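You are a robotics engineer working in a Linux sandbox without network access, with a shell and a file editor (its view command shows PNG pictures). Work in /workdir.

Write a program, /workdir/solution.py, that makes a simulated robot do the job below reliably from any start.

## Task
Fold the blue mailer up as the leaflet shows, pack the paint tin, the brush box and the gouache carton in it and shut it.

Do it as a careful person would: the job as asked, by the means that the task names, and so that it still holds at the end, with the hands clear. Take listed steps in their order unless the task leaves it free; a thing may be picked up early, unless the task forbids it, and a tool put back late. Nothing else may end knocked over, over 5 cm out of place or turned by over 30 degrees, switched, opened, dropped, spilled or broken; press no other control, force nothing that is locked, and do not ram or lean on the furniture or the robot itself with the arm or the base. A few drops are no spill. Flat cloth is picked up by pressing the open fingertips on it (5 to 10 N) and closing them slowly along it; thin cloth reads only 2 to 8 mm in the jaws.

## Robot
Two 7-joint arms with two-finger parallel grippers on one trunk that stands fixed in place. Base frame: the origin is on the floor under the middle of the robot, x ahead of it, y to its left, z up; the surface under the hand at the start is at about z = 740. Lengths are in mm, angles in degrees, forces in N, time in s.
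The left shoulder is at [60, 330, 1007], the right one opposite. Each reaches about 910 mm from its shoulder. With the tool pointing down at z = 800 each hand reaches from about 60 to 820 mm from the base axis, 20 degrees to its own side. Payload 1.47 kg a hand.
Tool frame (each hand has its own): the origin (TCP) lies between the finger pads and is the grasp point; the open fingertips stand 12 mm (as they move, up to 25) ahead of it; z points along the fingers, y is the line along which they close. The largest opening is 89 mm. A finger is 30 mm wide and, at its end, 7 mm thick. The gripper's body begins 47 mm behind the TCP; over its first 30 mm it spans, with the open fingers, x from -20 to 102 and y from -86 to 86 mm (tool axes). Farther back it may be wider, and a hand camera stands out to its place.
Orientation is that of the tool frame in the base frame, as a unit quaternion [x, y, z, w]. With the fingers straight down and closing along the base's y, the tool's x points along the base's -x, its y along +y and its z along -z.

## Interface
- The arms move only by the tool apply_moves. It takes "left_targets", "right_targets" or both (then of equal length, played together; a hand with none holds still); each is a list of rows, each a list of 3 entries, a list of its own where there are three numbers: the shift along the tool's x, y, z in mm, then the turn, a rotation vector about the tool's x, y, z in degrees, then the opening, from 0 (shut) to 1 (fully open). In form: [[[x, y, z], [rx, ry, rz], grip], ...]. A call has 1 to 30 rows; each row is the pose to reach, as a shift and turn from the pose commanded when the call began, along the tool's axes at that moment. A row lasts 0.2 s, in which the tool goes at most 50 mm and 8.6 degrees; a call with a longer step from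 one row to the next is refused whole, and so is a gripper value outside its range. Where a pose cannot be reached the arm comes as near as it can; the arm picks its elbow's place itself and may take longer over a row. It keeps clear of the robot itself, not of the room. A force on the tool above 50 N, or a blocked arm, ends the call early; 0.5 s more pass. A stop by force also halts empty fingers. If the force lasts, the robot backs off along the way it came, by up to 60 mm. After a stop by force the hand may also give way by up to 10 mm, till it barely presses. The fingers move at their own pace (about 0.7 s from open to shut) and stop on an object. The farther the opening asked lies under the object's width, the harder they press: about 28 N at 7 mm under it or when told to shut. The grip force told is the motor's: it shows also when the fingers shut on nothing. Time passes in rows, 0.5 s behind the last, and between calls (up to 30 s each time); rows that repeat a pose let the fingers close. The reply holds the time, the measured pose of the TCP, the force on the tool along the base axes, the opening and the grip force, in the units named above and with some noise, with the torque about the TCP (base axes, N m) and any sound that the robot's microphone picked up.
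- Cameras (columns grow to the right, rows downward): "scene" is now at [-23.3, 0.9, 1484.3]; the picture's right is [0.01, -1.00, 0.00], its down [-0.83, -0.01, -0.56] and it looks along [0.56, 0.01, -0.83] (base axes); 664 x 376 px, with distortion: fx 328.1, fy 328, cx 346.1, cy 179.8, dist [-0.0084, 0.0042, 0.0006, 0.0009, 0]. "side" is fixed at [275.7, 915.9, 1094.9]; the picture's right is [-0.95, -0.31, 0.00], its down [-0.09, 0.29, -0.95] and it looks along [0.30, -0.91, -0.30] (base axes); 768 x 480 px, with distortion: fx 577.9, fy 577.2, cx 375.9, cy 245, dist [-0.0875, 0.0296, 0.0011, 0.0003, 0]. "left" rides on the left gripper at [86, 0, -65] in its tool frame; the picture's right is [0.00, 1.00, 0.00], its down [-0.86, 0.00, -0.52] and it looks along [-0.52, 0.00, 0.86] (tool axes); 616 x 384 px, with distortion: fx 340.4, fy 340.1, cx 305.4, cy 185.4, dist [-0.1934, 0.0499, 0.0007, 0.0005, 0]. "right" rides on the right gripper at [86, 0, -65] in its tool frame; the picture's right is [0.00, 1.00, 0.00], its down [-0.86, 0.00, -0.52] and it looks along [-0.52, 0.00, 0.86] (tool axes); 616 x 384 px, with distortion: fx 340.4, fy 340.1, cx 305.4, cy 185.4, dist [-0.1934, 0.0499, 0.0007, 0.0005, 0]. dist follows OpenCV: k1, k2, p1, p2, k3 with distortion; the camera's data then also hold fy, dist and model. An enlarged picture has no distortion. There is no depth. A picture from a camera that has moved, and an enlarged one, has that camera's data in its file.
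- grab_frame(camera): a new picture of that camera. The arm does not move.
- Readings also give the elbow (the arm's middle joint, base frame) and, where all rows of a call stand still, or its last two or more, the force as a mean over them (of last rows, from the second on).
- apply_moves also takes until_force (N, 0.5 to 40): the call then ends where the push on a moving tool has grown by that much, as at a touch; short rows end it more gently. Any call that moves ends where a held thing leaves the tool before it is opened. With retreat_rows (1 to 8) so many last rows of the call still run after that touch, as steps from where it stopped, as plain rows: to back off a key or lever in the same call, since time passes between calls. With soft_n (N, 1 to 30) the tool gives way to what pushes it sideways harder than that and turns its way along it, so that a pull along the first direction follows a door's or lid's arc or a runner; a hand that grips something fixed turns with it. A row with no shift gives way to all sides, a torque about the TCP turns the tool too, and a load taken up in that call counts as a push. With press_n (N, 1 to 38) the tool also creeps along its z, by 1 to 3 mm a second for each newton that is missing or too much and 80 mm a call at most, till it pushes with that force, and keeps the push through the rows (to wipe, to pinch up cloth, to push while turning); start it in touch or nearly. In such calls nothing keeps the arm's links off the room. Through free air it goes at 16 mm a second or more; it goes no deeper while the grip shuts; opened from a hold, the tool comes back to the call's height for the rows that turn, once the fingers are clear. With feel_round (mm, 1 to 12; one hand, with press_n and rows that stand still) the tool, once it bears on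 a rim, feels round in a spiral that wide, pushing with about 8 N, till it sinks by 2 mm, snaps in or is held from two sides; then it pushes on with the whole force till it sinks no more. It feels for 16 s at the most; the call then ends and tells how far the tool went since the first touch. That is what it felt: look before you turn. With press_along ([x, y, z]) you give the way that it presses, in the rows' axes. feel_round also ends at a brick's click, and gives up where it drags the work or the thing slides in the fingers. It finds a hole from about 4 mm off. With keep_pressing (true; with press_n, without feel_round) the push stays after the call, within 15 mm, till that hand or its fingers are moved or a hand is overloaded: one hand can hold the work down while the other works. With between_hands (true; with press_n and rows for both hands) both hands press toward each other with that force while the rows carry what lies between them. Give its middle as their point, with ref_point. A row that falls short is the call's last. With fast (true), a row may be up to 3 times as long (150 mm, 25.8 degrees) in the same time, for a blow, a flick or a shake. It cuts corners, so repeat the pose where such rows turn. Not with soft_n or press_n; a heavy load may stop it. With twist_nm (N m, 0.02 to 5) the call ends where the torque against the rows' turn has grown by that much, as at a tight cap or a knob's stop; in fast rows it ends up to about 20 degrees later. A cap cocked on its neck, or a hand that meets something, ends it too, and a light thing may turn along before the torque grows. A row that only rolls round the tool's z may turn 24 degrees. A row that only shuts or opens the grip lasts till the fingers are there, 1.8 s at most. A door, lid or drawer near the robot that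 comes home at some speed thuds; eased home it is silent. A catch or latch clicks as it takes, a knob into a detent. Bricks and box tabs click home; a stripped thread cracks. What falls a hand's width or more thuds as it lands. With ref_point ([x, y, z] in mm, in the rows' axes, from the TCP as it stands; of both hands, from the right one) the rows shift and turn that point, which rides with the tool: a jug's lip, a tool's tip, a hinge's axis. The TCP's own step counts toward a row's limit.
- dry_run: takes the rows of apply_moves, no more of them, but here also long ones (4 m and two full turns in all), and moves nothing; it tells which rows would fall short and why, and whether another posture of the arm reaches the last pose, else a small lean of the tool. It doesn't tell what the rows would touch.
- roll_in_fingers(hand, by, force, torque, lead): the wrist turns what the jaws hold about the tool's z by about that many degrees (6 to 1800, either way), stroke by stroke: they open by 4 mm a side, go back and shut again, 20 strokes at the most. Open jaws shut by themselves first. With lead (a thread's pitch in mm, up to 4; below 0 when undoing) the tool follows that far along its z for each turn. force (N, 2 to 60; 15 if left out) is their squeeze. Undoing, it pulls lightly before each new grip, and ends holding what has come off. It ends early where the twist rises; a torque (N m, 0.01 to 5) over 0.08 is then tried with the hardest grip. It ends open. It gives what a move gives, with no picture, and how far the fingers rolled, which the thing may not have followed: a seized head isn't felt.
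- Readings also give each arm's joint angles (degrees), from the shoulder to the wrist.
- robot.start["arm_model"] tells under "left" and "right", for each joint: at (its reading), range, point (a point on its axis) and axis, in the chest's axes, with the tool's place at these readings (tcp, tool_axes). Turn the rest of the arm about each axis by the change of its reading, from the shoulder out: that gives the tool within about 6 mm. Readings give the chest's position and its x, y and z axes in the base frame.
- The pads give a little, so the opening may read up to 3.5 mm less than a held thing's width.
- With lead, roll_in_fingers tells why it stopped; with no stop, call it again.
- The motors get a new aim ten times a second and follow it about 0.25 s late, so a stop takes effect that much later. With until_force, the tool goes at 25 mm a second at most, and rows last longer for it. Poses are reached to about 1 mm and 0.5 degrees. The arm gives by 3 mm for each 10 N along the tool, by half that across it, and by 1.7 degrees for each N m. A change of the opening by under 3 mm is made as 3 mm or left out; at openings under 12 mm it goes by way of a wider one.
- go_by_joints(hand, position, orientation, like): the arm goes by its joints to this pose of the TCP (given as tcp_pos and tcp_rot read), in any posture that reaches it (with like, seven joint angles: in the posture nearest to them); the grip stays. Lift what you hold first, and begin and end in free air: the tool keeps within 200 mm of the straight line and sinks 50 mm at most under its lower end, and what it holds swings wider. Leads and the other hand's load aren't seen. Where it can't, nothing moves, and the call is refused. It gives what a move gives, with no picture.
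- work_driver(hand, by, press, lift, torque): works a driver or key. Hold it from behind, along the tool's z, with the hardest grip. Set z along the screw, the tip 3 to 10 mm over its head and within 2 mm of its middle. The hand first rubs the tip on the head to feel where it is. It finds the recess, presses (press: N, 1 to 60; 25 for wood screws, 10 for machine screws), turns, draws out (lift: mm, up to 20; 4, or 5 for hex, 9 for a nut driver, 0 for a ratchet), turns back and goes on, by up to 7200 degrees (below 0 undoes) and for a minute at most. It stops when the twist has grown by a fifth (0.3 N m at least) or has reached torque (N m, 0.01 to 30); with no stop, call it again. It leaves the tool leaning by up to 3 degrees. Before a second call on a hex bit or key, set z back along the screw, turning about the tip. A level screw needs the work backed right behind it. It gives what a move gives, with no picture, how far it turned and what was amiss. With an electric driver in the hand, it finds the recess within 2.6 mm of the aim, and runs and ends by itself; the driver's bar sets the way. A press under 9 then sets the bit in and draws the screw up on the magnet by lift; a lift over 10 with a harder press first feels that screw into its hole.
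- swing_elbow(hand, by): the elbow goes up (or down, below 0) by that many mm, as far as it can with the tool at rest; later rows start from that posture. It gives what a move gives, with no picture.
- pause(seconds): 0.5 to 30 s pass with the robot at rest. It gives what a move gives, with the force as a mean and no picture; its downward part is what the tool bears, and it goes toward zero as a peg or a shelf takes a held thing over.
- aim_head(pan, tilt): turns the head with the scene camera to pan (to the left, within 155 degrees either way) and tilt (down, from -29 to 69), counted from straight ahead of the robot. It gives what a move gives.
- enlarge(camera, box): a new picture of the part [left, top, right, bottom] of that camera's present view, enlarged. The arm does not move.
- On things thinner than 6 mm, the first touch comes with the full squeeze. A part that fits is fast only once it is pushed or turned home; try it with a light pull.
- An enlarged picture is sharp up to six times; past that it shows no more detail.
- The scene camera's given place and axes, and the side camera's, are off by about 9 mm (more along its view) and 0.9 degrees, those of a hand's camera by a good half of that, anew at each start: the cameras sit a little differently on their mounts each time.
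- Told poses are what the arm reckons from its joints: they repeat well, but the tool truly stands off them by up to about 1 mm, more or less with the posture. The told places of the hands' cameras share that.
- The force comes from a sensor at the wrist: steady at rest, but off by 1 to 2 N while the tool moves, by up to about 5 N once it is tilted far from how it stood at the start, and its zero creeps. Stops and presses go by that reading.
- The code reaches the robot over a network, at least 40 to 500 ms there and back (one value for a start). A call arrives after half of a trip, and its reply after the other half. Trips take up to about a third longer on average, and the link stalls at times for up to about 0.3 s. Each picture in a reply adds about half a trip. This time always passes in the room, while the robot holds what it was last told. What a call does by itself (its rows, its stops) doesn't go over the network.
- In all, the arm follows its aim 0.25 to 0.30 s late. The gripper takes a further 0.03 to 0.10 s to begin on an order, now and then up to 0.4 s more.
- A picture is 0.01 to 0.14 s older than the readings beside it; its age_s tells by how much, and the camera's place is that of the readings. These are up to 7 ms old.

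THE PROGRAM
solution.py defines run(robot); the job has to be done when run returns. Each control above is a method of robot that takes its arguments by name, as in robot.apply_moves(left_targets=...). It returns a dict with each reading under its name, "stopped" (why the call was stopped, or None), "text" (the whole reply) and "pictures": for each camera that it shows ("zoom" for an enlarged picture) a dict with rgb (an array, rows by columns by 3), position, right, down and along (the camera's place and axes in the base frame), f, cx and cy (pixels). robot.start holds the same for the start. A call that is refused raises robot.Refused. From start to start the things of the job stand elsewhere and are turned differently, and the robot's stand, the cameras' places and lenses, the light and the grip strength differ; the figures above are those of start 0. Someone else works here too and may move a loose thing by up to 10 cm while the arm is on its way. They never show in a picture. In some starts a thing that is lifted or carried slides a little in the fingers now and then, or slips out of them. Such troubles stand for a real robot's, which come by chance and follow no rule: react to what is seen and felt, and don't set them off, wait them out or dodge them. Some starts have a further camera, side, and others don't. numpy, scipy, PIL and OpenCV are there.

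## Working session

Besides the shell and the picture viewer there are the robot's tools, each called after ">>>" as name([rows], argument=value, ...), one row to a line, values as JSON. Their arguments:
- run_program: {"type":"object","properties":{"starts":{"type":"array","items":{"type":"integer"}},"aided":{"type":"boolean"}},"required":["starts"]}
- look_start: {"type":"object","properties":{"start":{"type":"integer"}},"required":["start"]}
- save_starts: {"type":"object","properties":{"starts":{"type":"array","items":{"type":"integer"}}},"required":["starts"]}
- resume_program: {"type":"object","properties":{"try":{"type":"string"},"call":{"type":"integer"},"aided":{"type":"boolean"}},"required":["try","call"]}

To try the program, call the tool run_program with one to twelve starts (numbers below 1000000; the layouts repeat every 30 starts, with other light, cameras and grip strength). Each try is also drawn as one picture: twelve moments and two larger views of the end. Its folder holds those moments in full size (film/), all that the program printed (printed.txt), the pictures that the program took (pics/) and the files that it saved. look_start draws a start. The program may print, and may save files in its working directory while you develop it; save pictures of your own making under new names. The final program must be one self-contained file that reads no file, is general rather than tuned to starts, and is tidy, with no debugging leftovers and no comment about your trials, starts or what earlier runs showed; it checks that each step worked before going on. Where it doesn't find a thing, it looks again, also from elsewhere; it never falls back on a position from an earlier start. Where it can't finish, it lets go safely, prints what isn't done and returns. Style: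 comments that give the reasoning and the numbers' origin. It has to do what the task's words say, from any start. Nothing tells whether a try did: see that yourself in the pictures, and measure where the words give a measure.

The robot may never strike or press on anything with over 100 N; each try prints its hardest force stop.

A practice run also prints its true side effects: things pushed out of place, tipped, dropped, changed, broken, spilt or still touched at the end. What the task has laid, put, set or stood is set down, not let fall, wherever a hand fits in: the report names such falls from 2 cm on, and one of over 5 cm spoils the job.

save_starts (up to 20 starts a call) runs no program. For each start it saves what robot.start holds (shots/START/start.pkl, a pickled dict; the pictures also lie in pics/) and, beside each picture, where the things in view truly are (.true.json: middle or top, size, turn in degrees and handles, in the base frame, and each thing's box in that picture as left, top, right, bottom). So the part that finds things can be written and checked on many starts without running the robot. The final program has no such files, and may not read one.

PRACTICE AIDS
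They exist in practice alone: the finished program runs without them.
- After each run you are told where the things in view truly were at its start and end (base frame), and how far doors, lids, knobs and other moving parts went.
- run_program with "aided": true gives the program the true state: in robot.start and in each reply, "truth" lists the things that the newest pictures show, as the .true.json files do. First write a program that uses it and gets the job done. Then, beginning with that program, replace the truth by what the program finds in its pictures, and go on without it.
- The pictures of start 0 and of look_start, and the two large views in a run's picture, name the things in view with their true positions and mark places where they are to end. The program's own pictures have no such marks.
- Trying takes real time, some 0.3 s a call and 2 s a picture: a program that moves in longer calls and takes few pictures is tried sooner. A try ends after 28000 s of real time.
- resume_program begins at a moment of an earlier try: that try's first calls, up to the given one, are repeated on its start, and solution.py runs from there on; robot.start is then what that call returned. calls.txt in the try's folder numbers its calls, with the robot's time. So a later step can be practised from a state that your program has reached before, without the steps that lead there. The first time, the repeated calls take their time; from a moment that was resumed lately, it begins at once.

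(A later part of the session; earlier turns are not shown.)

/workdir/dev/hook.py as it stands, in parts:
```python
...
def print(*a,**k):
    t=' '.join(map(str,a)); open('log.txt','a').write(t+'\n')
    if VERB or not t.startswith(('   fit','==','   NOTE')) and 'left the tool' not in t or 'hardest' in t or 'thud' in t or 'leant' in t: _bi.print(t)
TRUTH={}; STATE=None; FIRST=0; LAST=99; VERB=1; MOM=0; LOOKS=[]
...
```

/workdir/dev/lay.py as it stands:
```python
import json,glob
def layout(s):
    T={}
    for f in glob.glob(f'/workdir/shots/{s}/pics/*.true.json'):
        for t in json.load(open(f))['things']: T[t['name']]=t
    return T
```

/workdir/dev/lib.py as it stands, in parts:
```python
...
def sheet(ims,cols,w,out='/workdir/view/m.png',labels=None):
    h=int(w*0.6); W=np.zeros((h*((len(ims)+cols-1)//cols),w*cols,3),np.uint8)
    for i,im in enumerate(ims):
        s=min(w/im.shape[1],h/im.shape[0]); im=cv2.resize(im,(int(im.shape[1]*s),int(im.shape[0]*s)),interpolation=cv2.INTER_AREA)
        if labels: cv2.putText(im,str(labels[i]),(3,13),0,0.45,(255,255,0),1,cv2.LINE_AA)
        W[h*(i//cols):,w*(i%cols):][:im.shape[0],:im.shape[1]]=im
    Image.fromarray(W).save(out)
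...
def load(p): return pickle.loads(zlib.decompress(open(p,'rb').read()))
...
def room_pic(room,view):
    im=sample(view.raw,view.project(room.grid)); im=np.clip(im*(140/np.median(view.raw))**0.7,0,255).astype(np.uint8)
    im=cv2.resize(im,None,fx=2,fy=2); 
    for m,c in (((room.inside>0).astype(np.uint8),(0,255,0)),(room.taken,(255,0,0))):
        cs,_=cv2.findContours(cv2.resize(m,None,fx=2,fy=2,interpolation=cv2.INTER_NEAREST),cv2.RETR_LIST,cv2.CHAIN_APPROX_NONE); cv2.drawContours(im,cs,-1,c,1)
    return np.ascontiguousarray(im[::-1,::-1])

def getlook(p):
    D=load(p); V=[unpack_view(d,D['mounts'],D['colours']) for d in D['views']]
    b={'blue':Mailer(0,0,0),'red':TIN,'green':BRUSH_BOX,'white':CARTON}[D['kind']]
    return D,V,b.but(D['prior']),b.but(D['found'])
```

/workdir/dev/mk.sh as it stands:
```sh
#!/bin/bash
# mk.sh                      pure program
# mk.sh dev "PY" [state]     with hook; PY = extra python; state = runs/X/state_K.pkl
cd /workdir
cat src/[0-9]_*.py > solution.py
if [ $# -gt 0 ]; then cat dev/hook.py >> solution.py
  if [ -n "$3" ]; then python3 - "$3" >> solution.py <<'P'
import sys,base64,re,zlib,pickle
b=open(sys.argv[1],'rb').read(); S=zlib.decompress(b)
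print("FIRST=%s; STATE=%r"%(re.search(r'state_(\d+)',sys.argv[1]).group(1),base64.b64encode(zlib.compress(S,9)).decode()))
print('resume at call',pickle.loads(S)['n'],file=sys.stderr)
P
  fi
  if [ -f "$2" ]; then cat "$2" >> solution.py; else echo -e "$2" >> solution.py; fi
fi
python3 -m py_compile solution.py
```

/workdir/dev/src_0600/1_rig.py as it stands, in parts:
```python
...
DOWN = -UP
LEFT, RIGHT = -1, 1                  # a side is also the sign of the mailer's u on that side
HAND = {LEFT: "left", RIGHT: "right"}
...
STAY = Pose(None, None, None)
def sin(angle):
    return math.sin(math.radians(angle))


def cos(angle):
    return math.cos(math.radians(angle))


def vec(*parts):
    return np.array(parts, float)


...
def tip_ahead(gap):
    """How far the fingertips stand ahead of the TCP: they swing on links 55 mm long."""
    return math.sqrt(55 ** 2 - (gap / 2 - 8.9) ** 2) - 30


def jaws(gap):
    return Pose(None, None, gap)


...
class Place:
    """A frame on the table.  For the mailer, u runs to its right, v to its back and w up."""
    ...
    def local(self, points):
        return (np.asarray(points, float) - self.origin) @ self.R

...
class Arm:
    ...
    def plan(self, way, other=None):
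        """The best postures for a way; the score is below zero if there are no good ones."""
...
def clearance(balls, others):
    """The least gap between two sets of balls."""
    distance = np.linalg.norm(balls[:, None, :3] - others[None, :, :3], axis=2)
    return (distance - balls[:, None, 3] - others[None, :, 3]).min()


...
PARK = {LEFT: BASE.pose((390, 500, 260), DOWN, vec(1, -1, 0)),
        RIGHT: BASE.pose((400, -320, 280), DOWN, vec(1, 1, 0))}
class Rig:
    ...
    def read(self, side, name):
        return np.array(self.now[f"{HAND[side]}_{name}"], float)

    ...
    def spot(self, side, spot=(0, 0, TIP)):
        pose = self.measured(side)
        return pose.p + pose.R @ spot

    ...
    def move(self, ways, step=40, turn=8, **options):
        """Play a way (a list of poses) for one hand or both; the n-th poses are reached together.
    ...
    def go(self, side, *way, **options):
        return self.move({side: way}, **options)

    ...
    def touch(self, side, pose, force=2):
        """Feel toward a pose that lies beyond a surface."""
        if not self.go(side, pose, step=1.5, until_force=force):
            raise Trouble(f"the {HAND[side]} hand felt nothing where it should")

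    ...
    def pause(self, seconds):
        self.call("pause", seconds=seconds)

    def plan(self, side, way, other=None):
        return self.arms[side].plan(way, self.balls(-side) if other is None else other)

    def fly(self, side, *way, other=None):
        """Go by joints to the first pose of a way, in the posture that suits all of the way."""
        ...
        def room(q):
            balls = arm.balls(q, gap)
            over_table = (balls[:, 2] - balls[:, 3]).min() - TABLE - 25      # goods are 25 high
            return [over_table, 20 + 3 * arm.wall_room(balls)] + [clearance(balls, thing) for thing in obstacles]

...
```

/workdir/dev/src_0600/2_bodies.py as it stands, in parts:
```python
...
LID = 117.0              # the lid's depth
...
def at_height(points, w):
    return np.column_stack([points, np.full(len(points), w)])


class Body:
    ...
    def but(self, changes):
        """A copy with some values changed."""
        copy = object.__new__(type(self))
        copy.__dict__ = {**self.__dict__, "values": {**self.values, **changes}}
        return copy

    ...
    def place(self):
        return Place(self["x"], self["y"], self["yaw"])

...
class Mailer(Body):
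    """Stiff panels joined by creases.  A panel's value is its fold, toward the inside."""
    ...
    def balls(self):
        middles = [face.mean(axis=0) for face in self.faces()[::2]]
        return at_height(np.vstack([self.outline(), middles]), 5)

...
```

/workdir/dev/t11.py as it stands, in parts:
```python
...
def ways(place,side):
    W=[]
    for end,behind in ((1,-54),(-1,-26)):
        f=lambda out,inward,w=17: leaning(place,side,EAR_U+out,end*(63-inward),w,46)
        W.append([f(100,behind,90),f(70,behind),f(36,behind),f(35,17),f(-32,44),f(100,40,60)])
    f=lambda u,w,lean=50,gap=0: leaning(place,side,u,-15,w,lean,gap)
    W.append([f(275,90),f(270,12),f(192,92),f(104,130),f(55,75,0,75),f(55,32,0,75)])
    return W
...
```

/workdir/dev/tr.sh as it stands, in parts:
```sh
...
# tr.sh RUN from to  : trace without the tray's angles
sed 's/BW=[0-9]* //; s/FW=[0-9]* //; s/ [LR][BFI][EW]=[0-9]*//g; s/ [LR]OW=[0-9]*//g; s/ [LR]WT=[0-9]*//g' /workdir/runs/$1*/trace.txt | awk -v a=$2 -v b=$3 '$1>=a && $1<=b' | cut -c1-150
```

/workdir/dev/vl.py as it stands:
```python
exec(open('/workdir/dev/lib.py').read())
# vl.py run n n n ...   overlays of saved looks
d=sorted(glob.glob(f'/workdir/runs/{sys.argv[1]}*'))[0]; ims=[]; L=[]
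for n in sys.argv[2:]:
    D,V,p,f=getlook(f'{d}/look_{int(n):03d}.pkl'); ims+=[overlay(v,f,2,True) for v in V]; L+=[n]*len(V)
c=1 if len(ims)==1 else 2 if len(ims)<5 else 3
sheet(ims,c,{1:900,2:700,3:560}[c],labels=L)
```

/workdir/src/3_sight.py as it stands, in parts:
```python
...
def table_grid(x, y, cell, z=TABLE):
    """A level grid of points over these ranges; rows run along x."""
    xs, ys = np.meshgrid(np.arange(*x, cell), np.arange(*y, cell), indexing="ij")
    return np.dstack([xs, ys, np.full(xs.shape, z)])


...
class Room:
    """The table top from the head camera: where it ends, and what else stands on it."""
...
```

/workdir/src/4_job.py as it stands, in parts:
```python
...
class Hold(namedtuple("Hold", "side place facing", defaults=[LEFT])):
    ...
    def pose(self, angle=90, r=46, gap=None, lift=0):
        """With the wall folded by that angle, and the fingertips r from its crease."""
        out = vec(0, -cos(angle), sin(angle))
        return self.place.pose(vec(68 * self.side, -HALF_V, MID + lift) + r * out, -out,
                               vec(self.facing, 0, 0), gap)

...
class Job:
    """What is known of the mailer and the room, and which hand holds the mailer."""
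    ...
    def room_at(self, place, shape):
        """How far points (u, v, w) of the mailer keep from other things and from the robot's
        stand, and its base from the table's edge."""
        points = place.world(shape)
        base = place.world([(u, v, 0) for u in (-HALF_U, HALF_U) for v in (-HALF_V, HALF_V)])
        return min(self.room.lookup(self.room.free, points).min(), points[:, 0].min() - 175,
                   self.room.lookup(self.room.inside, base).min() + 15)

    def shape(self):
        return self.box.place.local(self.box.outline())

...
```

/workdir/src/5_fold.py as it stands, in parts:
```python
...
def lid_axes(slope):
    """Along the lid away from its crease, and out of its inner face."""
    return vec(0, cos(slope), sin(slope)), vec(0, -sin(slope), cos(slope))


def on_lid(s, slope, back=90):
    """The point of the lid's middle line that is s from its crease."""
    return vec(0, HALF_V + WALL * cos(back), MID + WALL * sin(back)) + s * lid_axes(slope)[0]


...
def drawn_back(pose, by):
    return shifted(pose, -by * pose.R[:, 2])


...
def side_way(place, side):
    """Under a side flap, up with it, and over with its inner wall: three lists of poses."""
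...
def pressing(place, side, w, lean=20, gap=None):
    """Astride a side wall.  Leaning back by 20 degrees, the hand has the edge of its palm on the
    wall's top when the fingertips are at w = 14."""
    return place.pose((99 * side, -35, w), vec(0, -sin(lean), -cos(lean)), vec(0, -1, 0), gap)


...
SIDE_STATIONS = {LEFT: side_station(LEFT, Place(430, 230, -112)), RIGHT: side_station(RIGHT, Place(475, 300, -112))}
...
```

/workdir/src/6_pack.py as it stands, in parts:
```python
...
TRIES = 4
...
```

View /workdir/runs/076_start23/film.png

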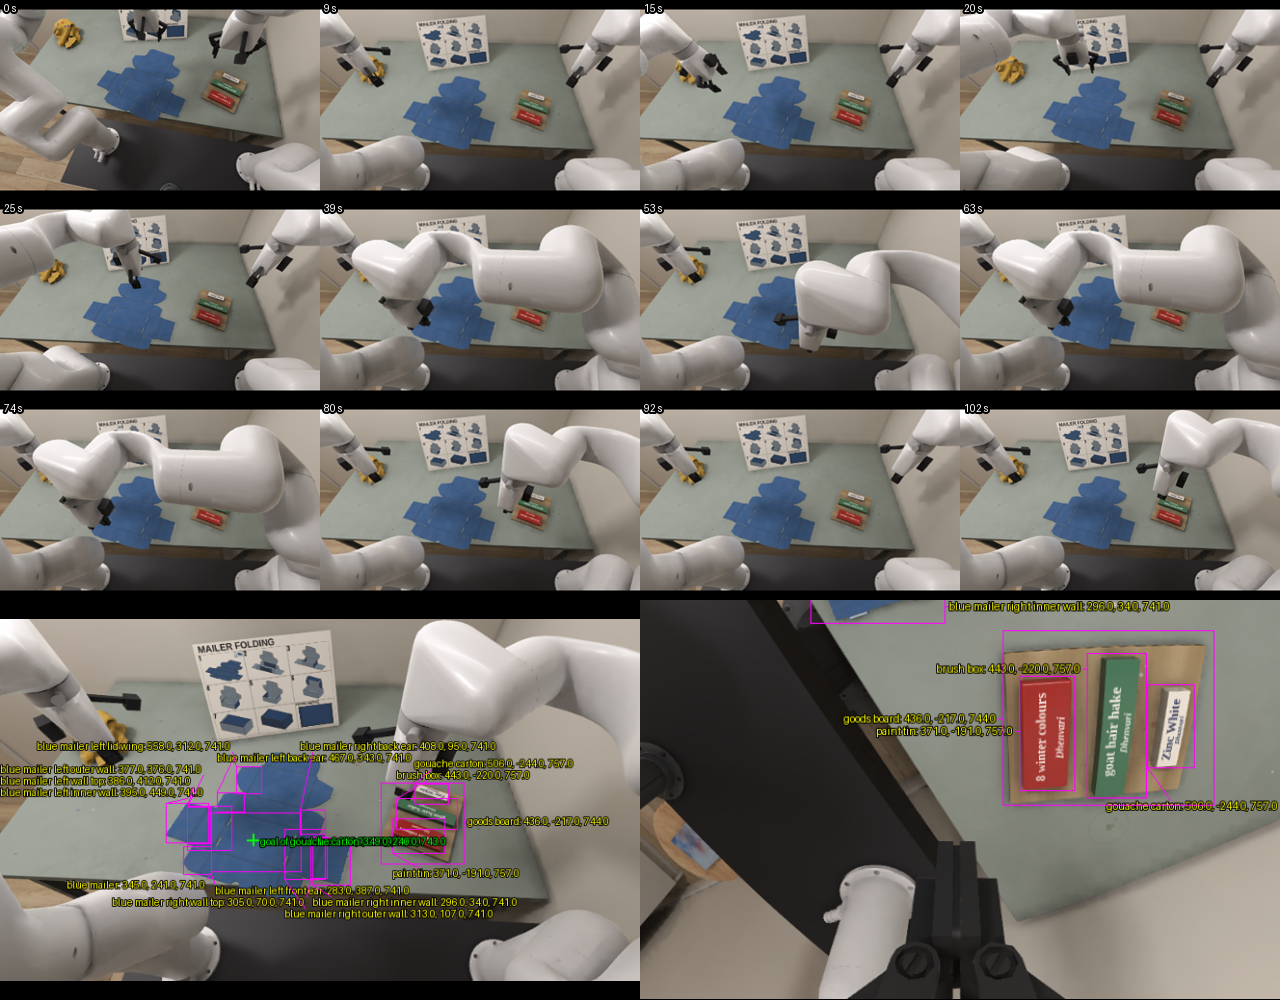

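```bash
cd /workdir; export OMP_NUM_THREADS=1; cat >> dev/lib.py <<'E'

def getjob(p):
    S=load(p); r=type('R',(),dict(start={**S['now'],**S['start']}))(); job=Job(r)
    job.box=Mailer(0,0,0).but(S['box']); job.room=object.__new__(Room); job.room.__dict__.update(S['room'],grid=table_grid(Room.X,Room.Y,Room.CELL))
    job.rig.arms[RIGHT].bound=min(-445,S['room']['right_end']+45); job.rig.things=lambda:[job.box.balls(),job.room.balls]; job.S=S
    return job
def why(arm,way,other=None):
    p=arm.plan(way,other)
    if p.postures is None: return 'unreachable'
    Q=p.postures; B=[arm.balls(q,max(w.gap or 0 for w in way)) for q in Q]; m=np.minimum(Q-arm.low,arm.high-Q).min(0)
    return f"score {p.score:.0f} jnt{m.argmin()+1} {m.min():.0f} elb {Q[:,3].min():.0f} swing {Q[np.abs(Q[:,2]).argmax(),2]:.0f} wall {min(map(arm.wall_room,B)):.0f}"+(f" apart {min(clearance(b,other) for b in B):.0f}" if other is not None else '')
E
cat > dev/t22.py <<'E'
exec(open('/workdir/dev/lib.py').read())
j=getjob('/workdir/runs/076_start4/state_5.pkl'); print(j.S['places'],j.room.right_end,j.rig.arms[1].bound); a=j.rig.arms[RIGHT]; P=j.box.place
under,up,over=side_way(P,1)
print(why(a,under+up[::4]+over[::2]+[pressing(P,1,10)],j.rig.balls(-1)))
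for w in SIDE_STATIONS[1].ways(P): print(why(a,w,j.rig.balls(-1)))
for x in range(475,600,15): print(x,j.room_at(Place(x,300,-112),np.vstack([j.shape(),at_height(SIDE_STATIONS[1].low,0)])),end='; ')
D,V,p,f=getlook('/workdir/runs/076_start4/look_005.pkl'); ims=[room_pic(j.room,V[0])]
j=getjob('/workdir/runs/076_start3/state_12.pkl'); print(j.S['places'],j.room.right_end,j.rig.arms[1].bound); a=j.rig.arms[RIGHT]; place=j.box.place; slope=j.box.slope
def pinch(fold, gap=None):
    along = lid_axes(slope + fold)[0]
    return place.pose(on_lid(LID, slope) + 30 * along + (62, 0, 0),-vec(cos(24), 0, 0) - along * sin(24), -along, gap)
print(why(a,[drawn_back(pinch(0,45),100)]+[pinch(f) for f in (0,30,60,90,120)],j.rig.balls(-1)))
D,V,p,f=getlook('/workdir/runs/076_start3/look_005.pkl'); ims+=[room_pic(j.room,V[0])]
sheet(ims,2,720)
E
python3 dev/t22.py; cat dev/wall.py | head -30; grep -il "drag\|slide" dev/*.py
```

```text
{(450.0, 245.0, -66.0): (495.0, 245.0, -66.0), (430.0, 230.0, -112.0): (475.0, 230.0, -98.0), (475.0, 300.0, -112.0): (580.0, 270.0, -112.0)} -495.0 -450.0
unreachable
unreachable
score 20 jnt2 51 elb 60 swing 15 wall 58 apart 124
score 19 jnt4 47 elb 94 swing 25 wall 58 apart 110
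475 -25; 490 -20; 505 -10; 520 -25; 535 -20; 550 -5; 565 15; 580 30; 595 45; exec(open('/workdir/dev/lib.py').read())
ims=[]
for n in range(30):
    r=StartOnly(n); rig=Rig(r); eyes=Eyes(rig); v=eyes.view('scene',r.start['pictures']['scene'])
    g=table_grid((150,1150),(-800,-300),2.5); im=sample(v.raw,v.project(g)); im=np.clip(im*(140/np.median(v.raw))**0.7,0,255).astype(np.uint8)
    b=rig.balls(RIGHT); ym=(b[:,1]-b[:,3]).min()
    im=np.ascontiguousarray(im[::-1,::-1])
    for y in (-400,-500,-600,-700): c=int((-300-y)/2.5); im[::4,c]=(255,0,0)
    cv2.putText(im,f'{n}:{ym:.0f}',(2,12),0,0.45,(255,255,0),1,cv2.LINE_AA); ims.append(cv2.resize(im,(160,320),interpolation=cv2.INTER_AREA))
Image.fromarray(np.vstack([np.hstack(ims[i:i+10]) for i in (0,10,20)])).save('/workdir/view/m.png')
dev/base.pyTraceback (most recent call last):
  File "/workdir/dev/t22.py", line 7, in <module>
    D,V,p,f=getlook('/workdir/runs/076_start4/look_005.pkl'); ims=[room_pic(j.room,V[0])]
            ~~~~~~~^^^^^^^^^^^^^^^^^^^^^^^^^^^^^^^^^^^^^^^^^
  File "<string>", line 40, in getlook
  File "<string>", line 28, in load
FileNotFoundError: [Errno 2] No such file or directory: '/workdir/runs/076_start4/look_005.pkl'
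```

View /workdir/view/m.png

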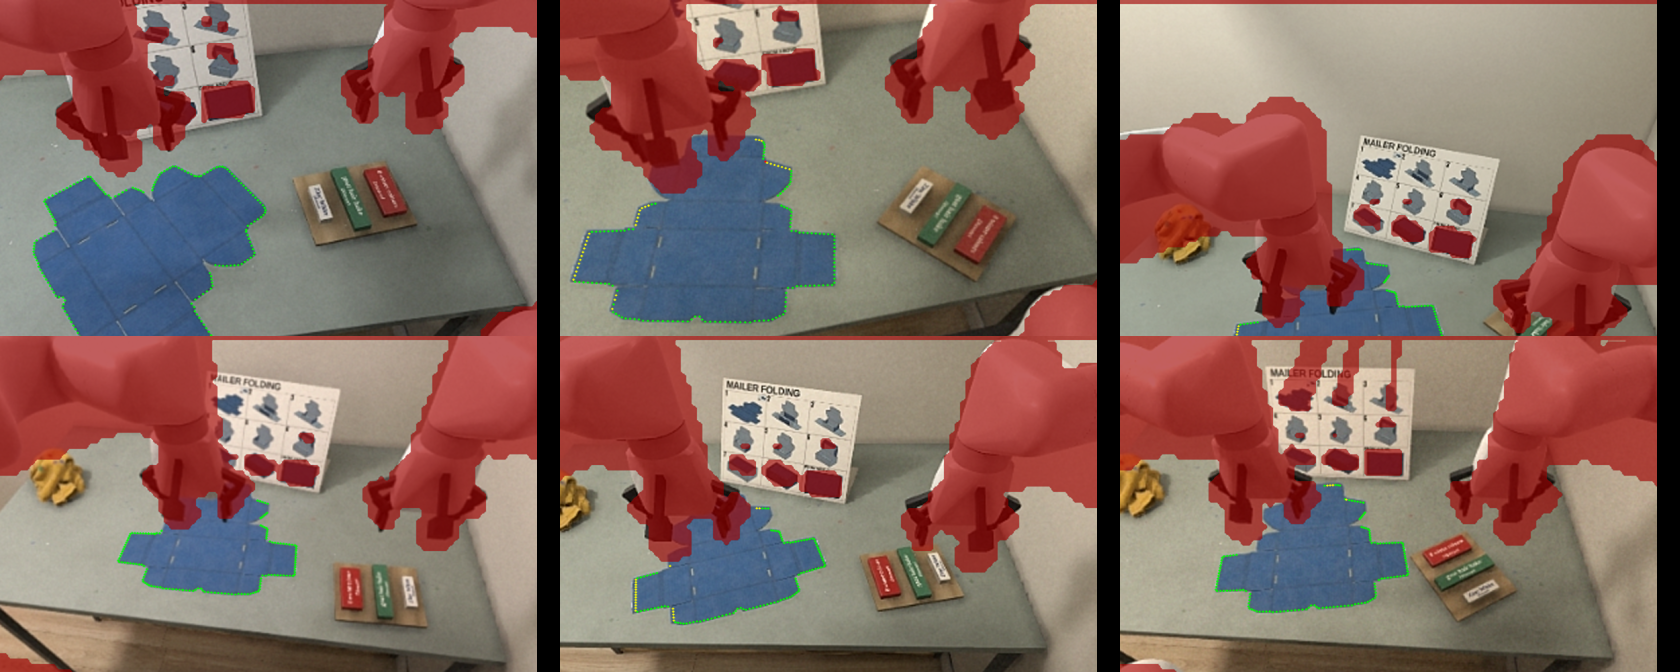

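```bash
cd /workdir; export OMP_NUM_THREADS=1; sed -i "s#'/workdir/runs/076_start\([34]\)/look_005.pkl'#sorted(glob.glob('/workdir/runs/076_start\1/look_*'))[0]#" dev/t22.py; python3 dev/t22.py
```

```text
{(450.0, 245.0, -66.0): (495.0, 245.0, -66.0), (430.0, 230.0, -112.0): (475.0, 230.0, -98.0), (475.0, 300.0, -112.0): (580.0, 270.0, -112.0)} -495.0 -450.0
unreachable
unreachable
score 20 jnt2 51 elb 60 swing 15 wall 58 apart 124
score 19 jnt4 47 elb 94 swing 25 wall 58 apart 110
475 -25; 490 -20; 505 -10; 520 -25; 535 -20; 550 -5; 565 15; 580 30; 595 45; {(450.0, 245.0, -66.0): (510.0, 245.0, -66.0), (430.0, 230.0, -112.0): (490.0, 230.0, -98.0), (475.0, 300.0, -112.0): (580.0, 240.0, -112.0), (440.0, 130.0, -90.0): (455.0, 130.0, -90.0)} -490.0 -445
unreachable
```

View /workdir/view/m.png

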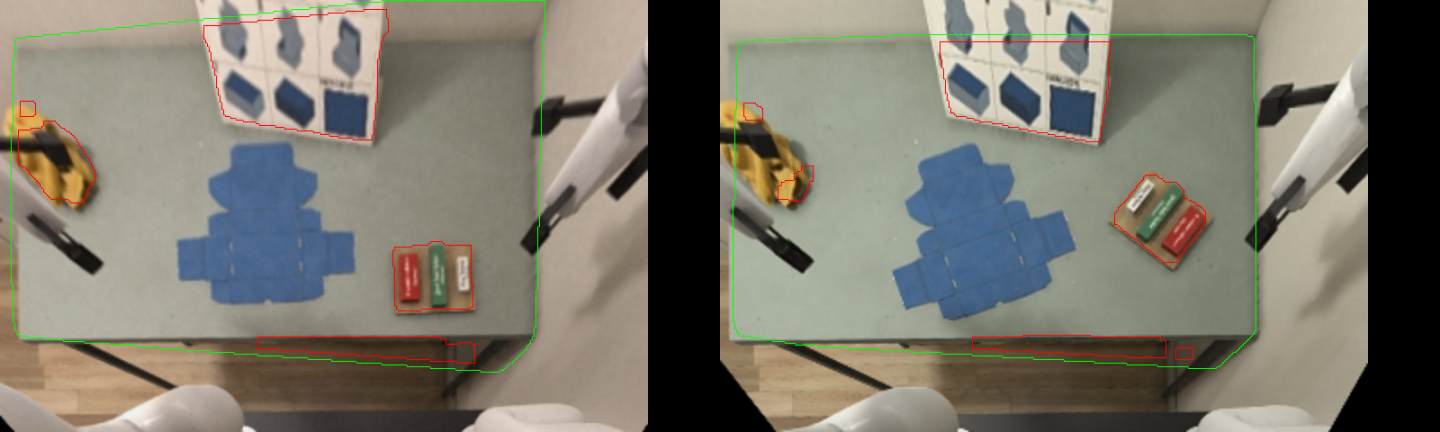

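```bash
cd /workdir; export OMP_NUM_THREADS=1; sed -n '/== 6/,$p' runs/076_start3/log.txt | uniq | cut -c1-130 | awk 'NR%1==0' | head -70; awk '$1>=186 && $1<=198' runs/076_start3/trace.txt | sed 's/BW=[0-9]* //; s/FW=[0-9]* //; s/ [LR][BFIO][EW]=[0-9]*//g; s/ [LR]WT=[0-9]*//g' | cut -c1-150
```

```text
== 6 cking the left side wall n=179 t=397 
   fit 181 s0.87 c314 (459,131,-90) e(5,2,0)t1 RWT=87/80 RIW=93/99
   fit 182 s0.88 c313 (459,131,-89) e(5,2,1)t1 lid=-19/-19 RWT=87/80 RIW=93/99
   fit 193 s0.94 c735 (459,130,-90) e(4,0,-0) lid=-54/-56? flap=1/-1? LW=-0/-2 RW=-2/0 RWT=87/80
== 7 opening the lid wide n=193 t=425 
   fit 194 s0.91 c735 (459,130,-90) e(4,-0,-0) RWT=87/80
   fit 206 s0.93 c728 (457,128,-90) e(2,-2,-0) RWT=87/80 RIW=93/99
== 8 measuring the tray n=206 t=446 
   fit 207 s0.93 c729 (457,128,-90) e(2,-2,-0) RWT=87/80
   fit 209 scene 1.00/0.86 red err [-1.6  2.1  0.  -0.1]
   fit 213 right 0.87/1.00 red err [-0.9 -0.5  0.3 -0.1]
   fit 215 right 1.00/1.00 red err [ 0.2 -1.4 -1.2 -0.1]
   fit 220 s0.92 c243 (458,129,-90) e(2,-1,0) RWT=87/80 RIW=93/99
   fit 220 s0.91 c243 (458,129,-90) e(2,-1,0) RWT=87/80 RIW=93/99
   fit 227 s0.93 c610 (461,129,-90) e(2,-2,0) RWT=87/80
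   fit 227 s0.95 c610 (461,129,-90) e(2,-2,0) RWT=87/80
   fit 229 scene 0.98/1.00 red err [ 0.9 -0.8  0.  -0. ]
== 9 packing the paint tin n=229 t=476 
   fit 230 s0.93 c610 (461,129,-90) e(2,-2,0) RWT=87/80
   fit 232 scene 1.00/0.78 green err [-2.1  1.1  0.  -0.2]
   fit 236 right 0.96/0.96 green err [ 1.1 -1.  -1.5 -0.1]
   fit 238 right 0.96/0.95 green err [-1.1  0.7 -4.3 -0.2]
   fit 243 s0.17 c71 (460,131,-85) e(4,-16,-1) RWT=87/80 RIW=93/99
   fit 243 s0.93 c130 (459,146,-85) e(3,-1,-1) RWT=87/80 RIW=93/99
   fit 250 s0.93 c588 (459,146,-84) e(3,-1,-0) RWT=87/80
   fit 250 s0.94 c588 (459,146,-84) e(3,-1,-0) RWT=87/80
   fit 252 scene 0.62/0.94 green err [ 1.  -1.2  0.   0.2]
== 10 packing the brush box n=252 t=508 
   fit 253 s0.93 c588 (459,146,-84) e(3,-1,-0) RWT=87/80
   fit 255 scene 0.98/1.00 white err [-3.1  1.1  0.5 -0.2]
   fit 259 right 1.00/1.00 white err [ 0.7 -1.6 -1.1 -0.1]
   fit 261 right 0.21/0.20 white err [ 44.7  31.9   0.2 -16.4]
   at call 261 BW=89 FW=90 LBE=90 LFE=90 LIW=90 LLW=-2 LOW=90 LWT=89 RBE=90 RFE=90 RIW=99 RLW=-2 ROW=90 RWT=80 lid=-54
Trouble in packing the gouache carton: the gouache carton is not where it seemed to be.
   fit 265 s0.92 c588 (458,146,-84) e(2,-1,-0) RWT=87/80
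   fit 267 scene 0.95/1.00 white err [-2.7  1.   0.5 -0.2]
   fit 271 right 0.86/1.00 white err [-0.1 -0.8 -1.3 -0.3]
   fit 273 right 0.85/1.00 white err [-0.4 -0.5 -1.9 -0.3]
   fit 278 s0.91 c136 (458,146,-84) e(2,-1,-0) RWT=87/80 RIW=93/99
   fit 278 s0.90 c136 (458,146,-84) e(2,-1,-0) RWT=87/80 RIW=93/99
   fit 285 s0.94 c569 (459,146,-84) e(3,-1,-0) RWT=87/80
   fit 285 s0.93 c569 (459,146,-84) e(3,-1,-0) RWT=87/80
   fit 287 scene 0.95/1.00 white err [ 0.5 -1.1  0.5 -0.5]
== 11 cking the gouache carton n=287 t=552 
   fit 288 s0.93 c569 (459,146,-84) e(3,-1,-0) lid=-54/-54 flap=1/-1 RWT=87/80
   at call 288 BW=89 FW=90 LBE=90 LFE=90 LIW=90 LLW=-2 LOW=90 LWT=89 RBE=90 RFE=90 RIW=99 RLW=-2 ROW=90 RWT=80 lid=-54
Trouble in folding the tuck flap: the right arm cannot reach there.
   fit 289 s0.94 c569 (459,146,-84) e(3,-1,-0) lid=-54/-54 flap=0/-1 RWT=87/80
   at call 289 BW=89 FW=90 LBE=90 LFE=90 LIW=90 LLW=-2 LOW=90 LWT=89 RBE=90 RFE=90 RIW=99 RLW=-2 ROW=90 RWT=80 lid=-54
Trouble in folding the tuck flap: the right arm cannot reach there.
   fit 290 s0.92 c569 (459,146,-84) e(3,-1,-0) lid=-54/-54 flap=0/-1 RWT=87/80
   at call 290 BW=89 FW=90 LBE=90 LFE=90 LIW=90 LLW=-2 LOW=90 LWT=89 RBE=90 RFE=90 RIW=99 RLW=-2 ROW=90 RWT=80 lid=-54
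Trouble in folding the tuck flap: the right arm cannot reach there.
Not done: folding the tuck flap, folding the lid's wings, shutting the lid.
BW=89 FW=90 LBE=90 LFE=90 LIW=90 LLW=-2 LOW=90 LWT=89 RBE=90 RFE=90 RIW=99 RLW=-2 ROW=90 RWT=80 lid=-54
186 pause 414s |l -51,196,57 F-0,0,1 g0 |r 68,-66,48 F0,0,0 g3 | LLW=-2 lid=-93 @2,-4,3 -1 t1
187 apply 417s |l -50,70,268 F0,1,-0 g0 |r 68,-66,47 F0,0,-0 g3 | @2,-4,3 -1 t1
188 go_by 420s |r 68,-66,47 F0,0,-0 g3 | @2,-4,3 -1 t1
189 apply 420s |r 67,-66,45 F-0,0,1 g3 | @1,-4,2 -1
190 apply 422s |r 68,-66,44 F0,0,0 g60 | @1,-4,1 -1
191 apply 423s |r 69,-66,137 F0,-0,-0 g60 | lid=-56 @1,-4,1 -1
192 go_by 425s | LLW=-2 @1,-4,1 -1
196 go_by 429s |r -44,-42,259 F0,0,0 g60 | LLW=-2 lid=-56 @-0,-4,1 0
197 pause 430s |r -44,-42,259 F0,0,0 g60 | LLW=-2 lid=-56 @-0,-4,1 0
```

```bash
cd /workdir; export OMP_NUM_THREADS=1; awk '$1>=237 && $1<=249' runs/076_start3/trace.txt | sed 's/BW=[0-9]* //; s/FW=[0-9]* //; s/ [LR][BFIO][EW]=[0-9]*//g; s/ [LR]WT=[0-9]*//g' | cut -c1-150; python3 - <<'E'
exec(open('/workdir/dev/lib.py').read())
for n in (220,243,278):
    D=load(f'/workdir/runs/076_start3/look_{n}.pkl')
    for k in ('paint tin','brush box','gouache carton'): t=D['truth'][k]; print(n,k,t['centre'],t['yaw'],t.get('tilt'),t['at'])
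E
python3 dev/vl.py 076_start3 243 261
```

```text
237 apply 484s | LLW=-2 @-2,-2,1 -0
239 apply 486s | LLW=-2 @-2,-2,1 -0
240 apply 487s | LLW=-2 @-2,-2,1 -0
241 apply 488s | LLW=-2 @-2,-2,1 -0
242 apply 493s |r -0,-1,95 F0,0,-0 g36 | lid=-54 @-18,-5,1 6
244 apply 495s |r 0,-0,96 F0,0,-0 g36 | lid=-54 @-1,-2,1 1
245 apply 499s |r -1,1,23 F-0,1,0 g36 | @-1,-2,1 1
246 apply 500s |r -0,-0,22 F0,0,0 g40 | @-1,-2,1 1
247 apply 502s |r -0,-0,43 F0,0,-0 g40 | @-1,-2,1 1
248 apply 503s |r 0,-0,138 F0,0,-0 g40 | lid=-54 @-1,-2,1 1
249 go_by 508s | LLW=-2 lid=-54 @-1,-2,1 1
220 paint tin [456.0, 130.0, 836.0] 90.0 0 220
220 brush box [686.0, -221.0, 757.0] 142.0 0 220
220 gouache carton [727.0, -168.0, 757.0] 142.0 0 220
243 paint tin [458.0, 145.0, 751.0] 95.0 0 243
243 brush box [460.0, 128.0, 839.0] 90.0 0 243
243 gouache carton [727.0, -168.0, 757.0] 142.0 0 243
278 paint tin [458.0, 145.0, 751.0] 95.0 0 278
278 brush box [458.0, 145.0, 767.0] 95.0 0 278
278 gouache carton [458.0, 146.0, 839.0] 96.0 0 278
```

View /workdir/view/m.png

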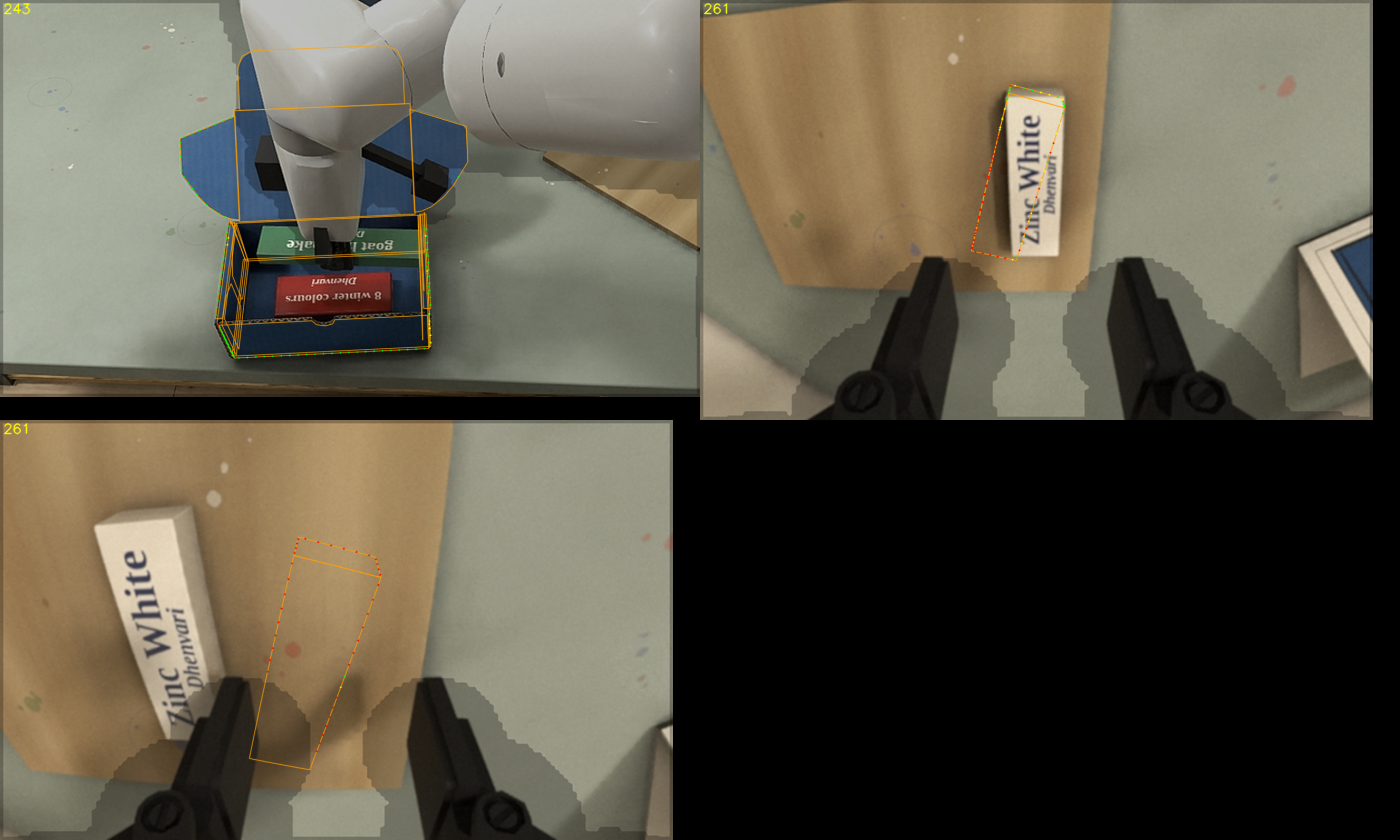

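```bash
cd /workdir; export OMP_NUM_THREADS=1; cat > dev/x.py <<'E'
def exp(job):
    rig=job.rig
    def show(t): print(t,rig.read(RIGHT,'joint angles'),rig.read(RIGHT,'elbow'),rig.read(RIGHT,'tcp_pos'))
    show('start'); print('park',rig.arms[RIGHT].plan([PARK[RIGHT]]).postures[0], rig.arms[RIGHT].low, rig.arms[RIGHT].high)
    rig.pause(1); show('pause')
    rig.move({side: [jaws(0)] for side in HAND}); show('jaws'); print(rig.now['text'][:600])
STEPS=[('x',exp)]; FIRST=0; TRIES=1
E
python3 - <<'E'
import pickle,zlib
S=pickle.loads(zlib.decompress(open('/workdir/runs/076_start23/state_1.pkl','rb').read())); print(S['n'],S['now']['right_joint angles'])
E
dev/mk.sh dev dev/x.py runs/076_start23/state_1.pkl; sed -n 1,30p runs/076_start23/log.txt | cut -c1-100
```

```text
17 [3.4, -26.9, -1.4, 129.8, -0.6, 77.3, -42.7]
   WALL 2 -14
   fit 5 s0.90 c1122 (353,232,-103) e(8,-9,0)
   fit 17 s1.00 c1152 (347,241,-103) e(2,0,0)
== 0 finding the mailer n=17 t=28 
   fit 18 s1.00 c1153 (347,241,-103) e(2,0,0) front=1/0
   fit 18 s1.00 c1153 (347,241,-103) e(2,0,0) front=1/0
   REFUSED 19 go_by_joints it found no way there; nothing moved
   REFUSED 19 go_by_joints it found no way there; nothing moved
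   REFUSED 20 go_by_joints it found no way there; nothing moved
   REFUSED 21 go_by_joints it found no way there; nothing moved
   REFUSED 22 go_by_joints it found no way there; nothing moved
   REFUSED 23 go_by_joints it found no way there; nothing moved
   REFUSED 25 go_by_joints it found no way there; nothing moved
   WALL 26 -75
   REFUSED 26 go_by_joints it found no way there; nothing moved
   at call 26 
Trouble in folding up the front wall: the right arm found no way.
   STOP 27 stopped (right hand): the arm was blocked; the commanded pose is now the measured one
   NOTE 27 the right forearm leant on something, up to 22 N
   WALL 27 -57
While letting go: stopped (right hand): the arm was blocked; the commanded pose is now the measured 
   fit 28 s0.99 c1116 (347,241,-103) e(2,0,0) front=1/0?
   fit 28 s0.99 c1116 (347,241,-103) e(2,0,0) front=1/0?
   NOTE 29 the right forearm leant on something, up to 8 N
   WALL 29 -57
   REFUSED 29 go_by_joints it found no way there; nothing moved
   REFUSED 29 go_by_joints it found no way there; nothing moved
   NOTE 30 the right forearm leant on something, up to 7 N
   REFUSED 30 go_by_joints it found no way there; nothing moved
   REFUSED 31 go_by_joints it found no way there; nothing movedresume at call 17
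```

>>> resume_program(try="076_start23", call=27, aided=true)

```text
start 23: the program ran to its end; ended at 55 s after 2 calls; force stops 0; side effects: none; picture: runs/077_start23/film.png
truly, at the start (base frame, mm): blue mailer middle [345.0, 241.0, 741.0], turned -103.0 degrees; paint tin middle [371.0, -191.0, 757.0], turned 69.0 degrees; blue mailer inside top [349.0, 240.0, 743.0], turned -103.0 degrees; brush box middle [443.0, -220.0, 757.0], turned 69.0 degrees; gouache carton middle [506.0, -244.0, 757.0], turned 69.0 degrees; blue mailer lid middle [531.0, 197.0, 741.0], turned to 0.0 degrees (shut 90.0, open 0.0); blue mailer back wall middle [439.0, 219.0, 741.0], turned to -0.0 degrees (shut 90.0, open 0.0); blue mailer tuck flap middle [619.0, 176.0, 741.0], turned to -0.0 degrees (shut 90.0, open 0.0); blue mailer left lid wing middle [558.0, 312.0, 741.0], turned to 0.0 degrees (shut 90.0, open 0.0); blue mailer right lid wing middle [504.0, 82.0, 741.0], turned to 0.0 degrees (shut 90.0, open 0.0); blue mailer left back ear middle [467.0, 343.0, 741.0], turned to 0.0 degrees (shut 90.0, open 0.0); blue mailer right back ear middle [408.0, 95.0, 741.0], turned to 0.0 degrees (shut 90.0, open 0.0); blue mailer left outer wall middle [377.0, 376.0, 741.0], turned to 0.0 degrees (shut 90.0, open 0.0); blue mailer right outer wall middle [313.0, 107.0, 741.0], turned to 0.0 degrees (shut 90.0, open 0.0); blue mailer left wall top middle [386.0, 412.0, 741.0], turned to 0.0 degrees (shut 90.0, open 0.0); blue mailer right wall top middle [305.0, 70.0, 741.0], turned to 0.0 degrees (shut 90.0, open 0.0)
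truly, at the end (base frame, mm): blue mailer middle [345.0, 241.0, 741.0], turned -103.0 degrees; paint tin middle [371.0, -191.0, 757.0], turned 69.0 degrees; blue mailer inside top [349.0, 240.0, 743.0], turned -103.0 degrees; brush box middle [443.0, -220.0, 757.0], turned 69.0 degrees; gouache carton middle [506.0, -244.0, 757.0], turned 69.0 degrees; blue mailer left inner wall middle [395.0, 449.0, 741.0], turned to 0.0 degrees (shut 90.0, open 0.0); blue mailer left wall top middle [386.0, 412.0, 741.0], turned to 0.0 degrees (shut 90.0, open 0.0); blue mailer left outer wall middle [377.0, 376.0, 741.0], turned to 0.0 degrees (shut 90.0, open 0.0); blue mailer right inner wall middle [296.0, 34.0, 741.0], turned to 0.0 degrees (shut 90.0, open 0.0); blue mailer left front ear middle [283.0, 387.0, 741.0], turned to -0.0 degrees (shut 90.0, open 0.0); blue mailer right wall top middle [305.0, 70.0, 741.0], turned to 0.0 degrees (shut 90.0, open 0.0); blue mailer left back ear middle [467.0, 343.0, 741.0], turned to 0.0 degrees (shut 90.0, open 0.0); blue mailer right outer wall middle [313.0, 107.0, 741.0], turned to 0.0 degrees (shut 90.0, open 0.0); blue mailer right front ear middle [224.0, 139.0, 741.0], turned to -0.0 degrees (shut 90.0, open 0.0); blue mailer right back ear middle [408.0, 95.0, 741.0], turned to 0.0 degrees (shut 90.0, open 0.0); blue mailer left lid wing middle [558.0, 312.0, 741.0], turned to 0.0 degrees (shut 90.0, open 0.0)
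truly, parts that move: blue mailer lid turns from 90 (shut) to 0 (open) degrees: 0 at the start, 0 to 0 on the way, 0 at the end; blue mailer back wall turns from 90 (shut) to 0 (open) degrees: -0 at the start, -0 to -0 on the way, -0 at the end; blue mailer tuck flap turns from 90 (shut) to 0 (open) degrees: -0 at the start, -0 to -0 on the way, -0 at the end; blue mailer left lid wing turns from 90 (shut) to 0 (open) degrees: 0 at the start, 0 to 0 on the way, 0 at the end; blue mailer right lid wing turns from 90 (shut) to 0 (open) degrees: 0 at the start, 0 to 0 on the way, 0 at the end; blue mailer left back ear turns from 90 (shut) to 0 (open) degrees: 0 at the start, 0 to 0 on the way, 0 at the end; blue mailer right back ear turns from 90 (shut) to 0 (open) degrees: 0 at the start, 0 to 0 on the way, 0 at the end; blue mailer left outer wall turns from 90 (shut) to 0 (open) degrees: 0 at the start, 0 to 0 on the way, 0 at the end
start [ 56.9 -26.6   0.5 129.8   0.6  77.2 -11.9] [  14.2 -401.  1291.9] [ 242.3  -41.1 1042.9]
park [  1.6 -27.2   0.  130.1   0.   77.1 -43.4] [-175. -116. -175.   -3. -175.  -95. -175.] [175. 118. 175. 181. 175. 178. 175.]
   NOTE 18 the right forearm leant on something, up to 11 N
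   WALL 18 -57
pause [ 56.9 -26.7   0.5 129.8   0.5  77.1 -11.8] [  13.2 -401.  1291.8] [ 242.5  -41.1 1042.9]
   NOTE 19 the right forearm leant on something, up to 11 N
   WALL 19 -57
jaws [ 56.9 -26.7   0.5 129.8   0.5  77.1 -11.8] [  13.2 -401.  1291.8] [ 242.5  -41.1 1042.9]
time_s: 55.0
left_tcp_pos: [390.7, 500.3, 1023.8]
left_tcp_rot: [0.923, -0.384, 0.003, 0.001]
left_force: [0.2, 0.2, 0.0]
left_mean force: [0.21, 0.15, 0.09]
left_moment: [-0.05, 0.02, 0.01]
left_opening: 0.0
left_grip_force: 23.0
left_joint angles: [-25.5, -20.8, -1.6, 128.2, -0.3, 72.5, -72.1]
left_elbow: [10.1, 307.9, 1300.1]
right_tcp_pos: [242.5, -41.1, 1042.9]
right_tcp_rot: [0.824, 0.567, -0.003, -0.001]
right_force: [0.1, 0.0, -0.3]
right_mean force: [0.14, 0.0, -0.27]
right_moment: [0.01, 0.02, 0.0]
right_opening: 0.0
right_grip_force: 22.7
right_joint angles: [56.9, -26.7, 0.5, 129.8
== 0 x n=19 t=55 
The mailer is folded, packed and shut.
```

```bash
cd /workdir; export OMP_NUM_THREADS=1; cat > dev/x.py <<'E'
def exp(job):
    rig=job.rig; P=job.box.place; side=RIGHT
    def on(place,w): return place.pose((0,60,w),DOWN,vec(0,1,0),80,(0,0,tip_ahead(80)))
    rig.go(side,jaws(80))
    goals=[Place(P.x+70,P.y-40,P.yaw+15),Place(P.x+110,P.y-60,P.yaw-10)]
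    rig.fly(side,on(P,70),on(P,3),on(goals[0],3))
    rig.go(side,on(P,12),STAY); rig.touch(side,on(P,-10))
    w=P.local(rig.spot(side,(0,0,tip_ahead(80))))[2]; print('w',w)
    for goal,n in zip(goals,(8,3)):
        rig.go(side,STAY,STAY,STAY,on(goal,w),STAY,step=8,turn=2,press_n=n)
        m=TRUTH['blue mailer']; print(n,(goal.x,goal.y,goal.yaw),m['centre'],m['yaw'],m['at'],rig.robot.n,rig.read(side,'force'))
    rig.go(side,on(goal,70))
STEPS=[('x',exp)]; FIRST=0; TRIES=1
E
dev/mk.sh dev dev/x.py runs/076_start23/state_1.pkl
```

```text
resume at call 17
```

>>> resume_program(try="076_start23", call=17, aided=true)

```text
start 23: the program ran to its end; ended at 47 s after 8 calls; force stops 0; side effects: none; picture: runs/078_start23/film.png
truly, at the start (base frame, mm): blue mailer middle [345.0, 241.0, 741.0], turned -103.0 degrees; paint tin middle [371.0, -191.0, 757.0], turned 69.0 degrees; blue mailer inside top [349.0, 240.0, 743.0], turned -103.0 degrees; brush box middle [443.0, -220.0, 757.0], turned 69.0 degrees; gouache carton middle [506.0, -244.0, 757.0], turned 69.0 degrees; blue mailer lid middle [531.0, 197.0, 741.0], turned to 0.0 degrees (shut 90.0, open 0.0); blue mailer back wall middle [439.0, 219.0, 741.0], turned to -0.0 degrees (shut 90.0, open 0.0); blue mailer tuck flap middle [619.0, 176.0, 741.0], turned to -0.0 degrees (shut 90.0, open 0.0); blue mailer left lid wing middle [558.0, 312.0, 741.0], turned to 0.0 degrees (shut 90.0, open 0.0); blue mailer right lid wing middle [504.0, 82.0, 741.0], turned to 0.0 degrees (shut 90.0, open 0.0); blue mailer left back ear middle [467.0, 343.0, 741.0], turned to 0.0 degrees (shut 90.0, open 0.0); blue mailer right back ear middle [408.0, 95.0, 741.0], turned to 0.0 degrees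 (shut 90.0, open 0.0); blue mailer left outer wall middle [377.0, 376.0, 741.0], turned to 0.0 degrees (shut 90.0, open 0.0); blue mailer right outer wall middle [313.0, 107.0, 741.0], turned to 0.0 degrees (shut 90.0, open 0.0); blue mailer left wall top middle [386.0, 412.0, 741.0], turned to 0.0 degrees (shut 90.0, open 0.0); blue mailer right wall top middle [305.0, 70.0, 741.0], turned to 0.0 degrees (shut 90.0, open 0.0)
truly, at the end (base frame, mm): blue mailer middle [397.0, 222.0, 742.0], turned -102.0 degrees; paint tin middle [371.0, -191.0, 757.0], turned 69.0 degrees; blue mailer inside top [401.0, 222.0, 743.0], turned -102.0 degrees; brush box middle [443.0, -220.0, 757.0], turned 69.0 degrees; gouache carton middle [506.0, -244.0, 757.0], turned 69.0 degrees; blue mailer back wall middle [491.0, 202.0, 742.0], turned to -0.0 degrees (shut 90.0, open 0.0); blue mailer lid middle [583.0, 182.0, 741.0], turned to 0.0 degrees (shut 90.0, open 0.0); blue mailer right back ear middle [462.0, 78.0, 742.0], turned to 0.4 degrees (shut 90.0, open 0.0); blue mailer right lid wing middle [558.0, 67.0, 742.0], turned to 0.3 degrees (shut 90.0, open 0.0); blue mailer tuck flap middle [672.0, 162.0, 742.0], turned to 0.0 degrees (shut 90.0, open 0.0); blue mailer right outer wall middle [368.0, 88.0, 742.0], turned to 0.0 degrees (shut 90.0, open 0.0); blue mailer left back ear middle [517.0, 327.0, 742.0], turned to 0.1 degrees (shut 90.0, open 0.0); blue mailer left lid wing middle [609.0, 297.0, 742.0], turned to 0.2 degrees (shut 90.0, open 0.0); blue mailer right wall top middle [360.0, 51.0, 742.0], turned to 0.0 degrees (shut 90.0, open 0.0); blue mailer right inner wall middle [352.0, 14.0, 742.0], turned to 0.0 degrees (shut 90.0, open 0.0); blue mailer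 left outer wall middle [427.0, 357.0, 742.0], turned to 0.0 degrees (shut 90.0, open 0.0)
truly, parts that move: blue mailer lid turns from 90 (shut) to 0 (open) degrees: 0 at the start, 0 to 0 on the way, 0 at the end; blue mailer back wall turns from 90 (shut) to 0 (open) degrees: -0 at the start, -0 to -0 on the way, -0 at the end; blue mailer tuck flap turns from 90 (shut) to 0 (open) degrees: -0 at the start, -0 to -0 on the way, 0 at the end; blue mailer left lid wing turns from 90 (shut) to 0 (open) degrees: 0 at the start, 0 to 0.2 on the way, 0.2 at the end; blue mailer right lid wing turns from 90 (shut) to 0 (open) degrees: 0 at the start, 0 to 0.3 on the way, 0.3 at the end; blue mailer left back ear turns from 90 (shut) to 0 (open) degrees: 0 at the start, 0 to 0.1 on the way, 0.1 at the end; blue mailer right back ear turns from 90 (shut) to 0 (open) degrees: 0 at the start, 0 to 0.4 on the way, 0.4 at the end; blue mailer left outer wall turns from 90 (shut) to 0 (open) degrees: 0 at the start, 0 to 0.1 on the way, 0 at the end
w 3.237160428341326
8 (417.0780515542222, 201.02203198218584, -87.86589202110008) [385.0, 229.0, 742.0] -100.0 22 22 [-3.3  0.1  7.5]
   STOP 23 stopped in row 4 (right hand): the held thing left the tool; the commanded pose is now the measured one
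3 (457.0780515542222, 181.02203198218584, -112.86589202110008) [397.0, 223.0, 742.0] -102.0 24 24 [-0.8  0.7  3.4]
== 0 x n=25 t=47 
The mailer is folded, packed and shut.
```

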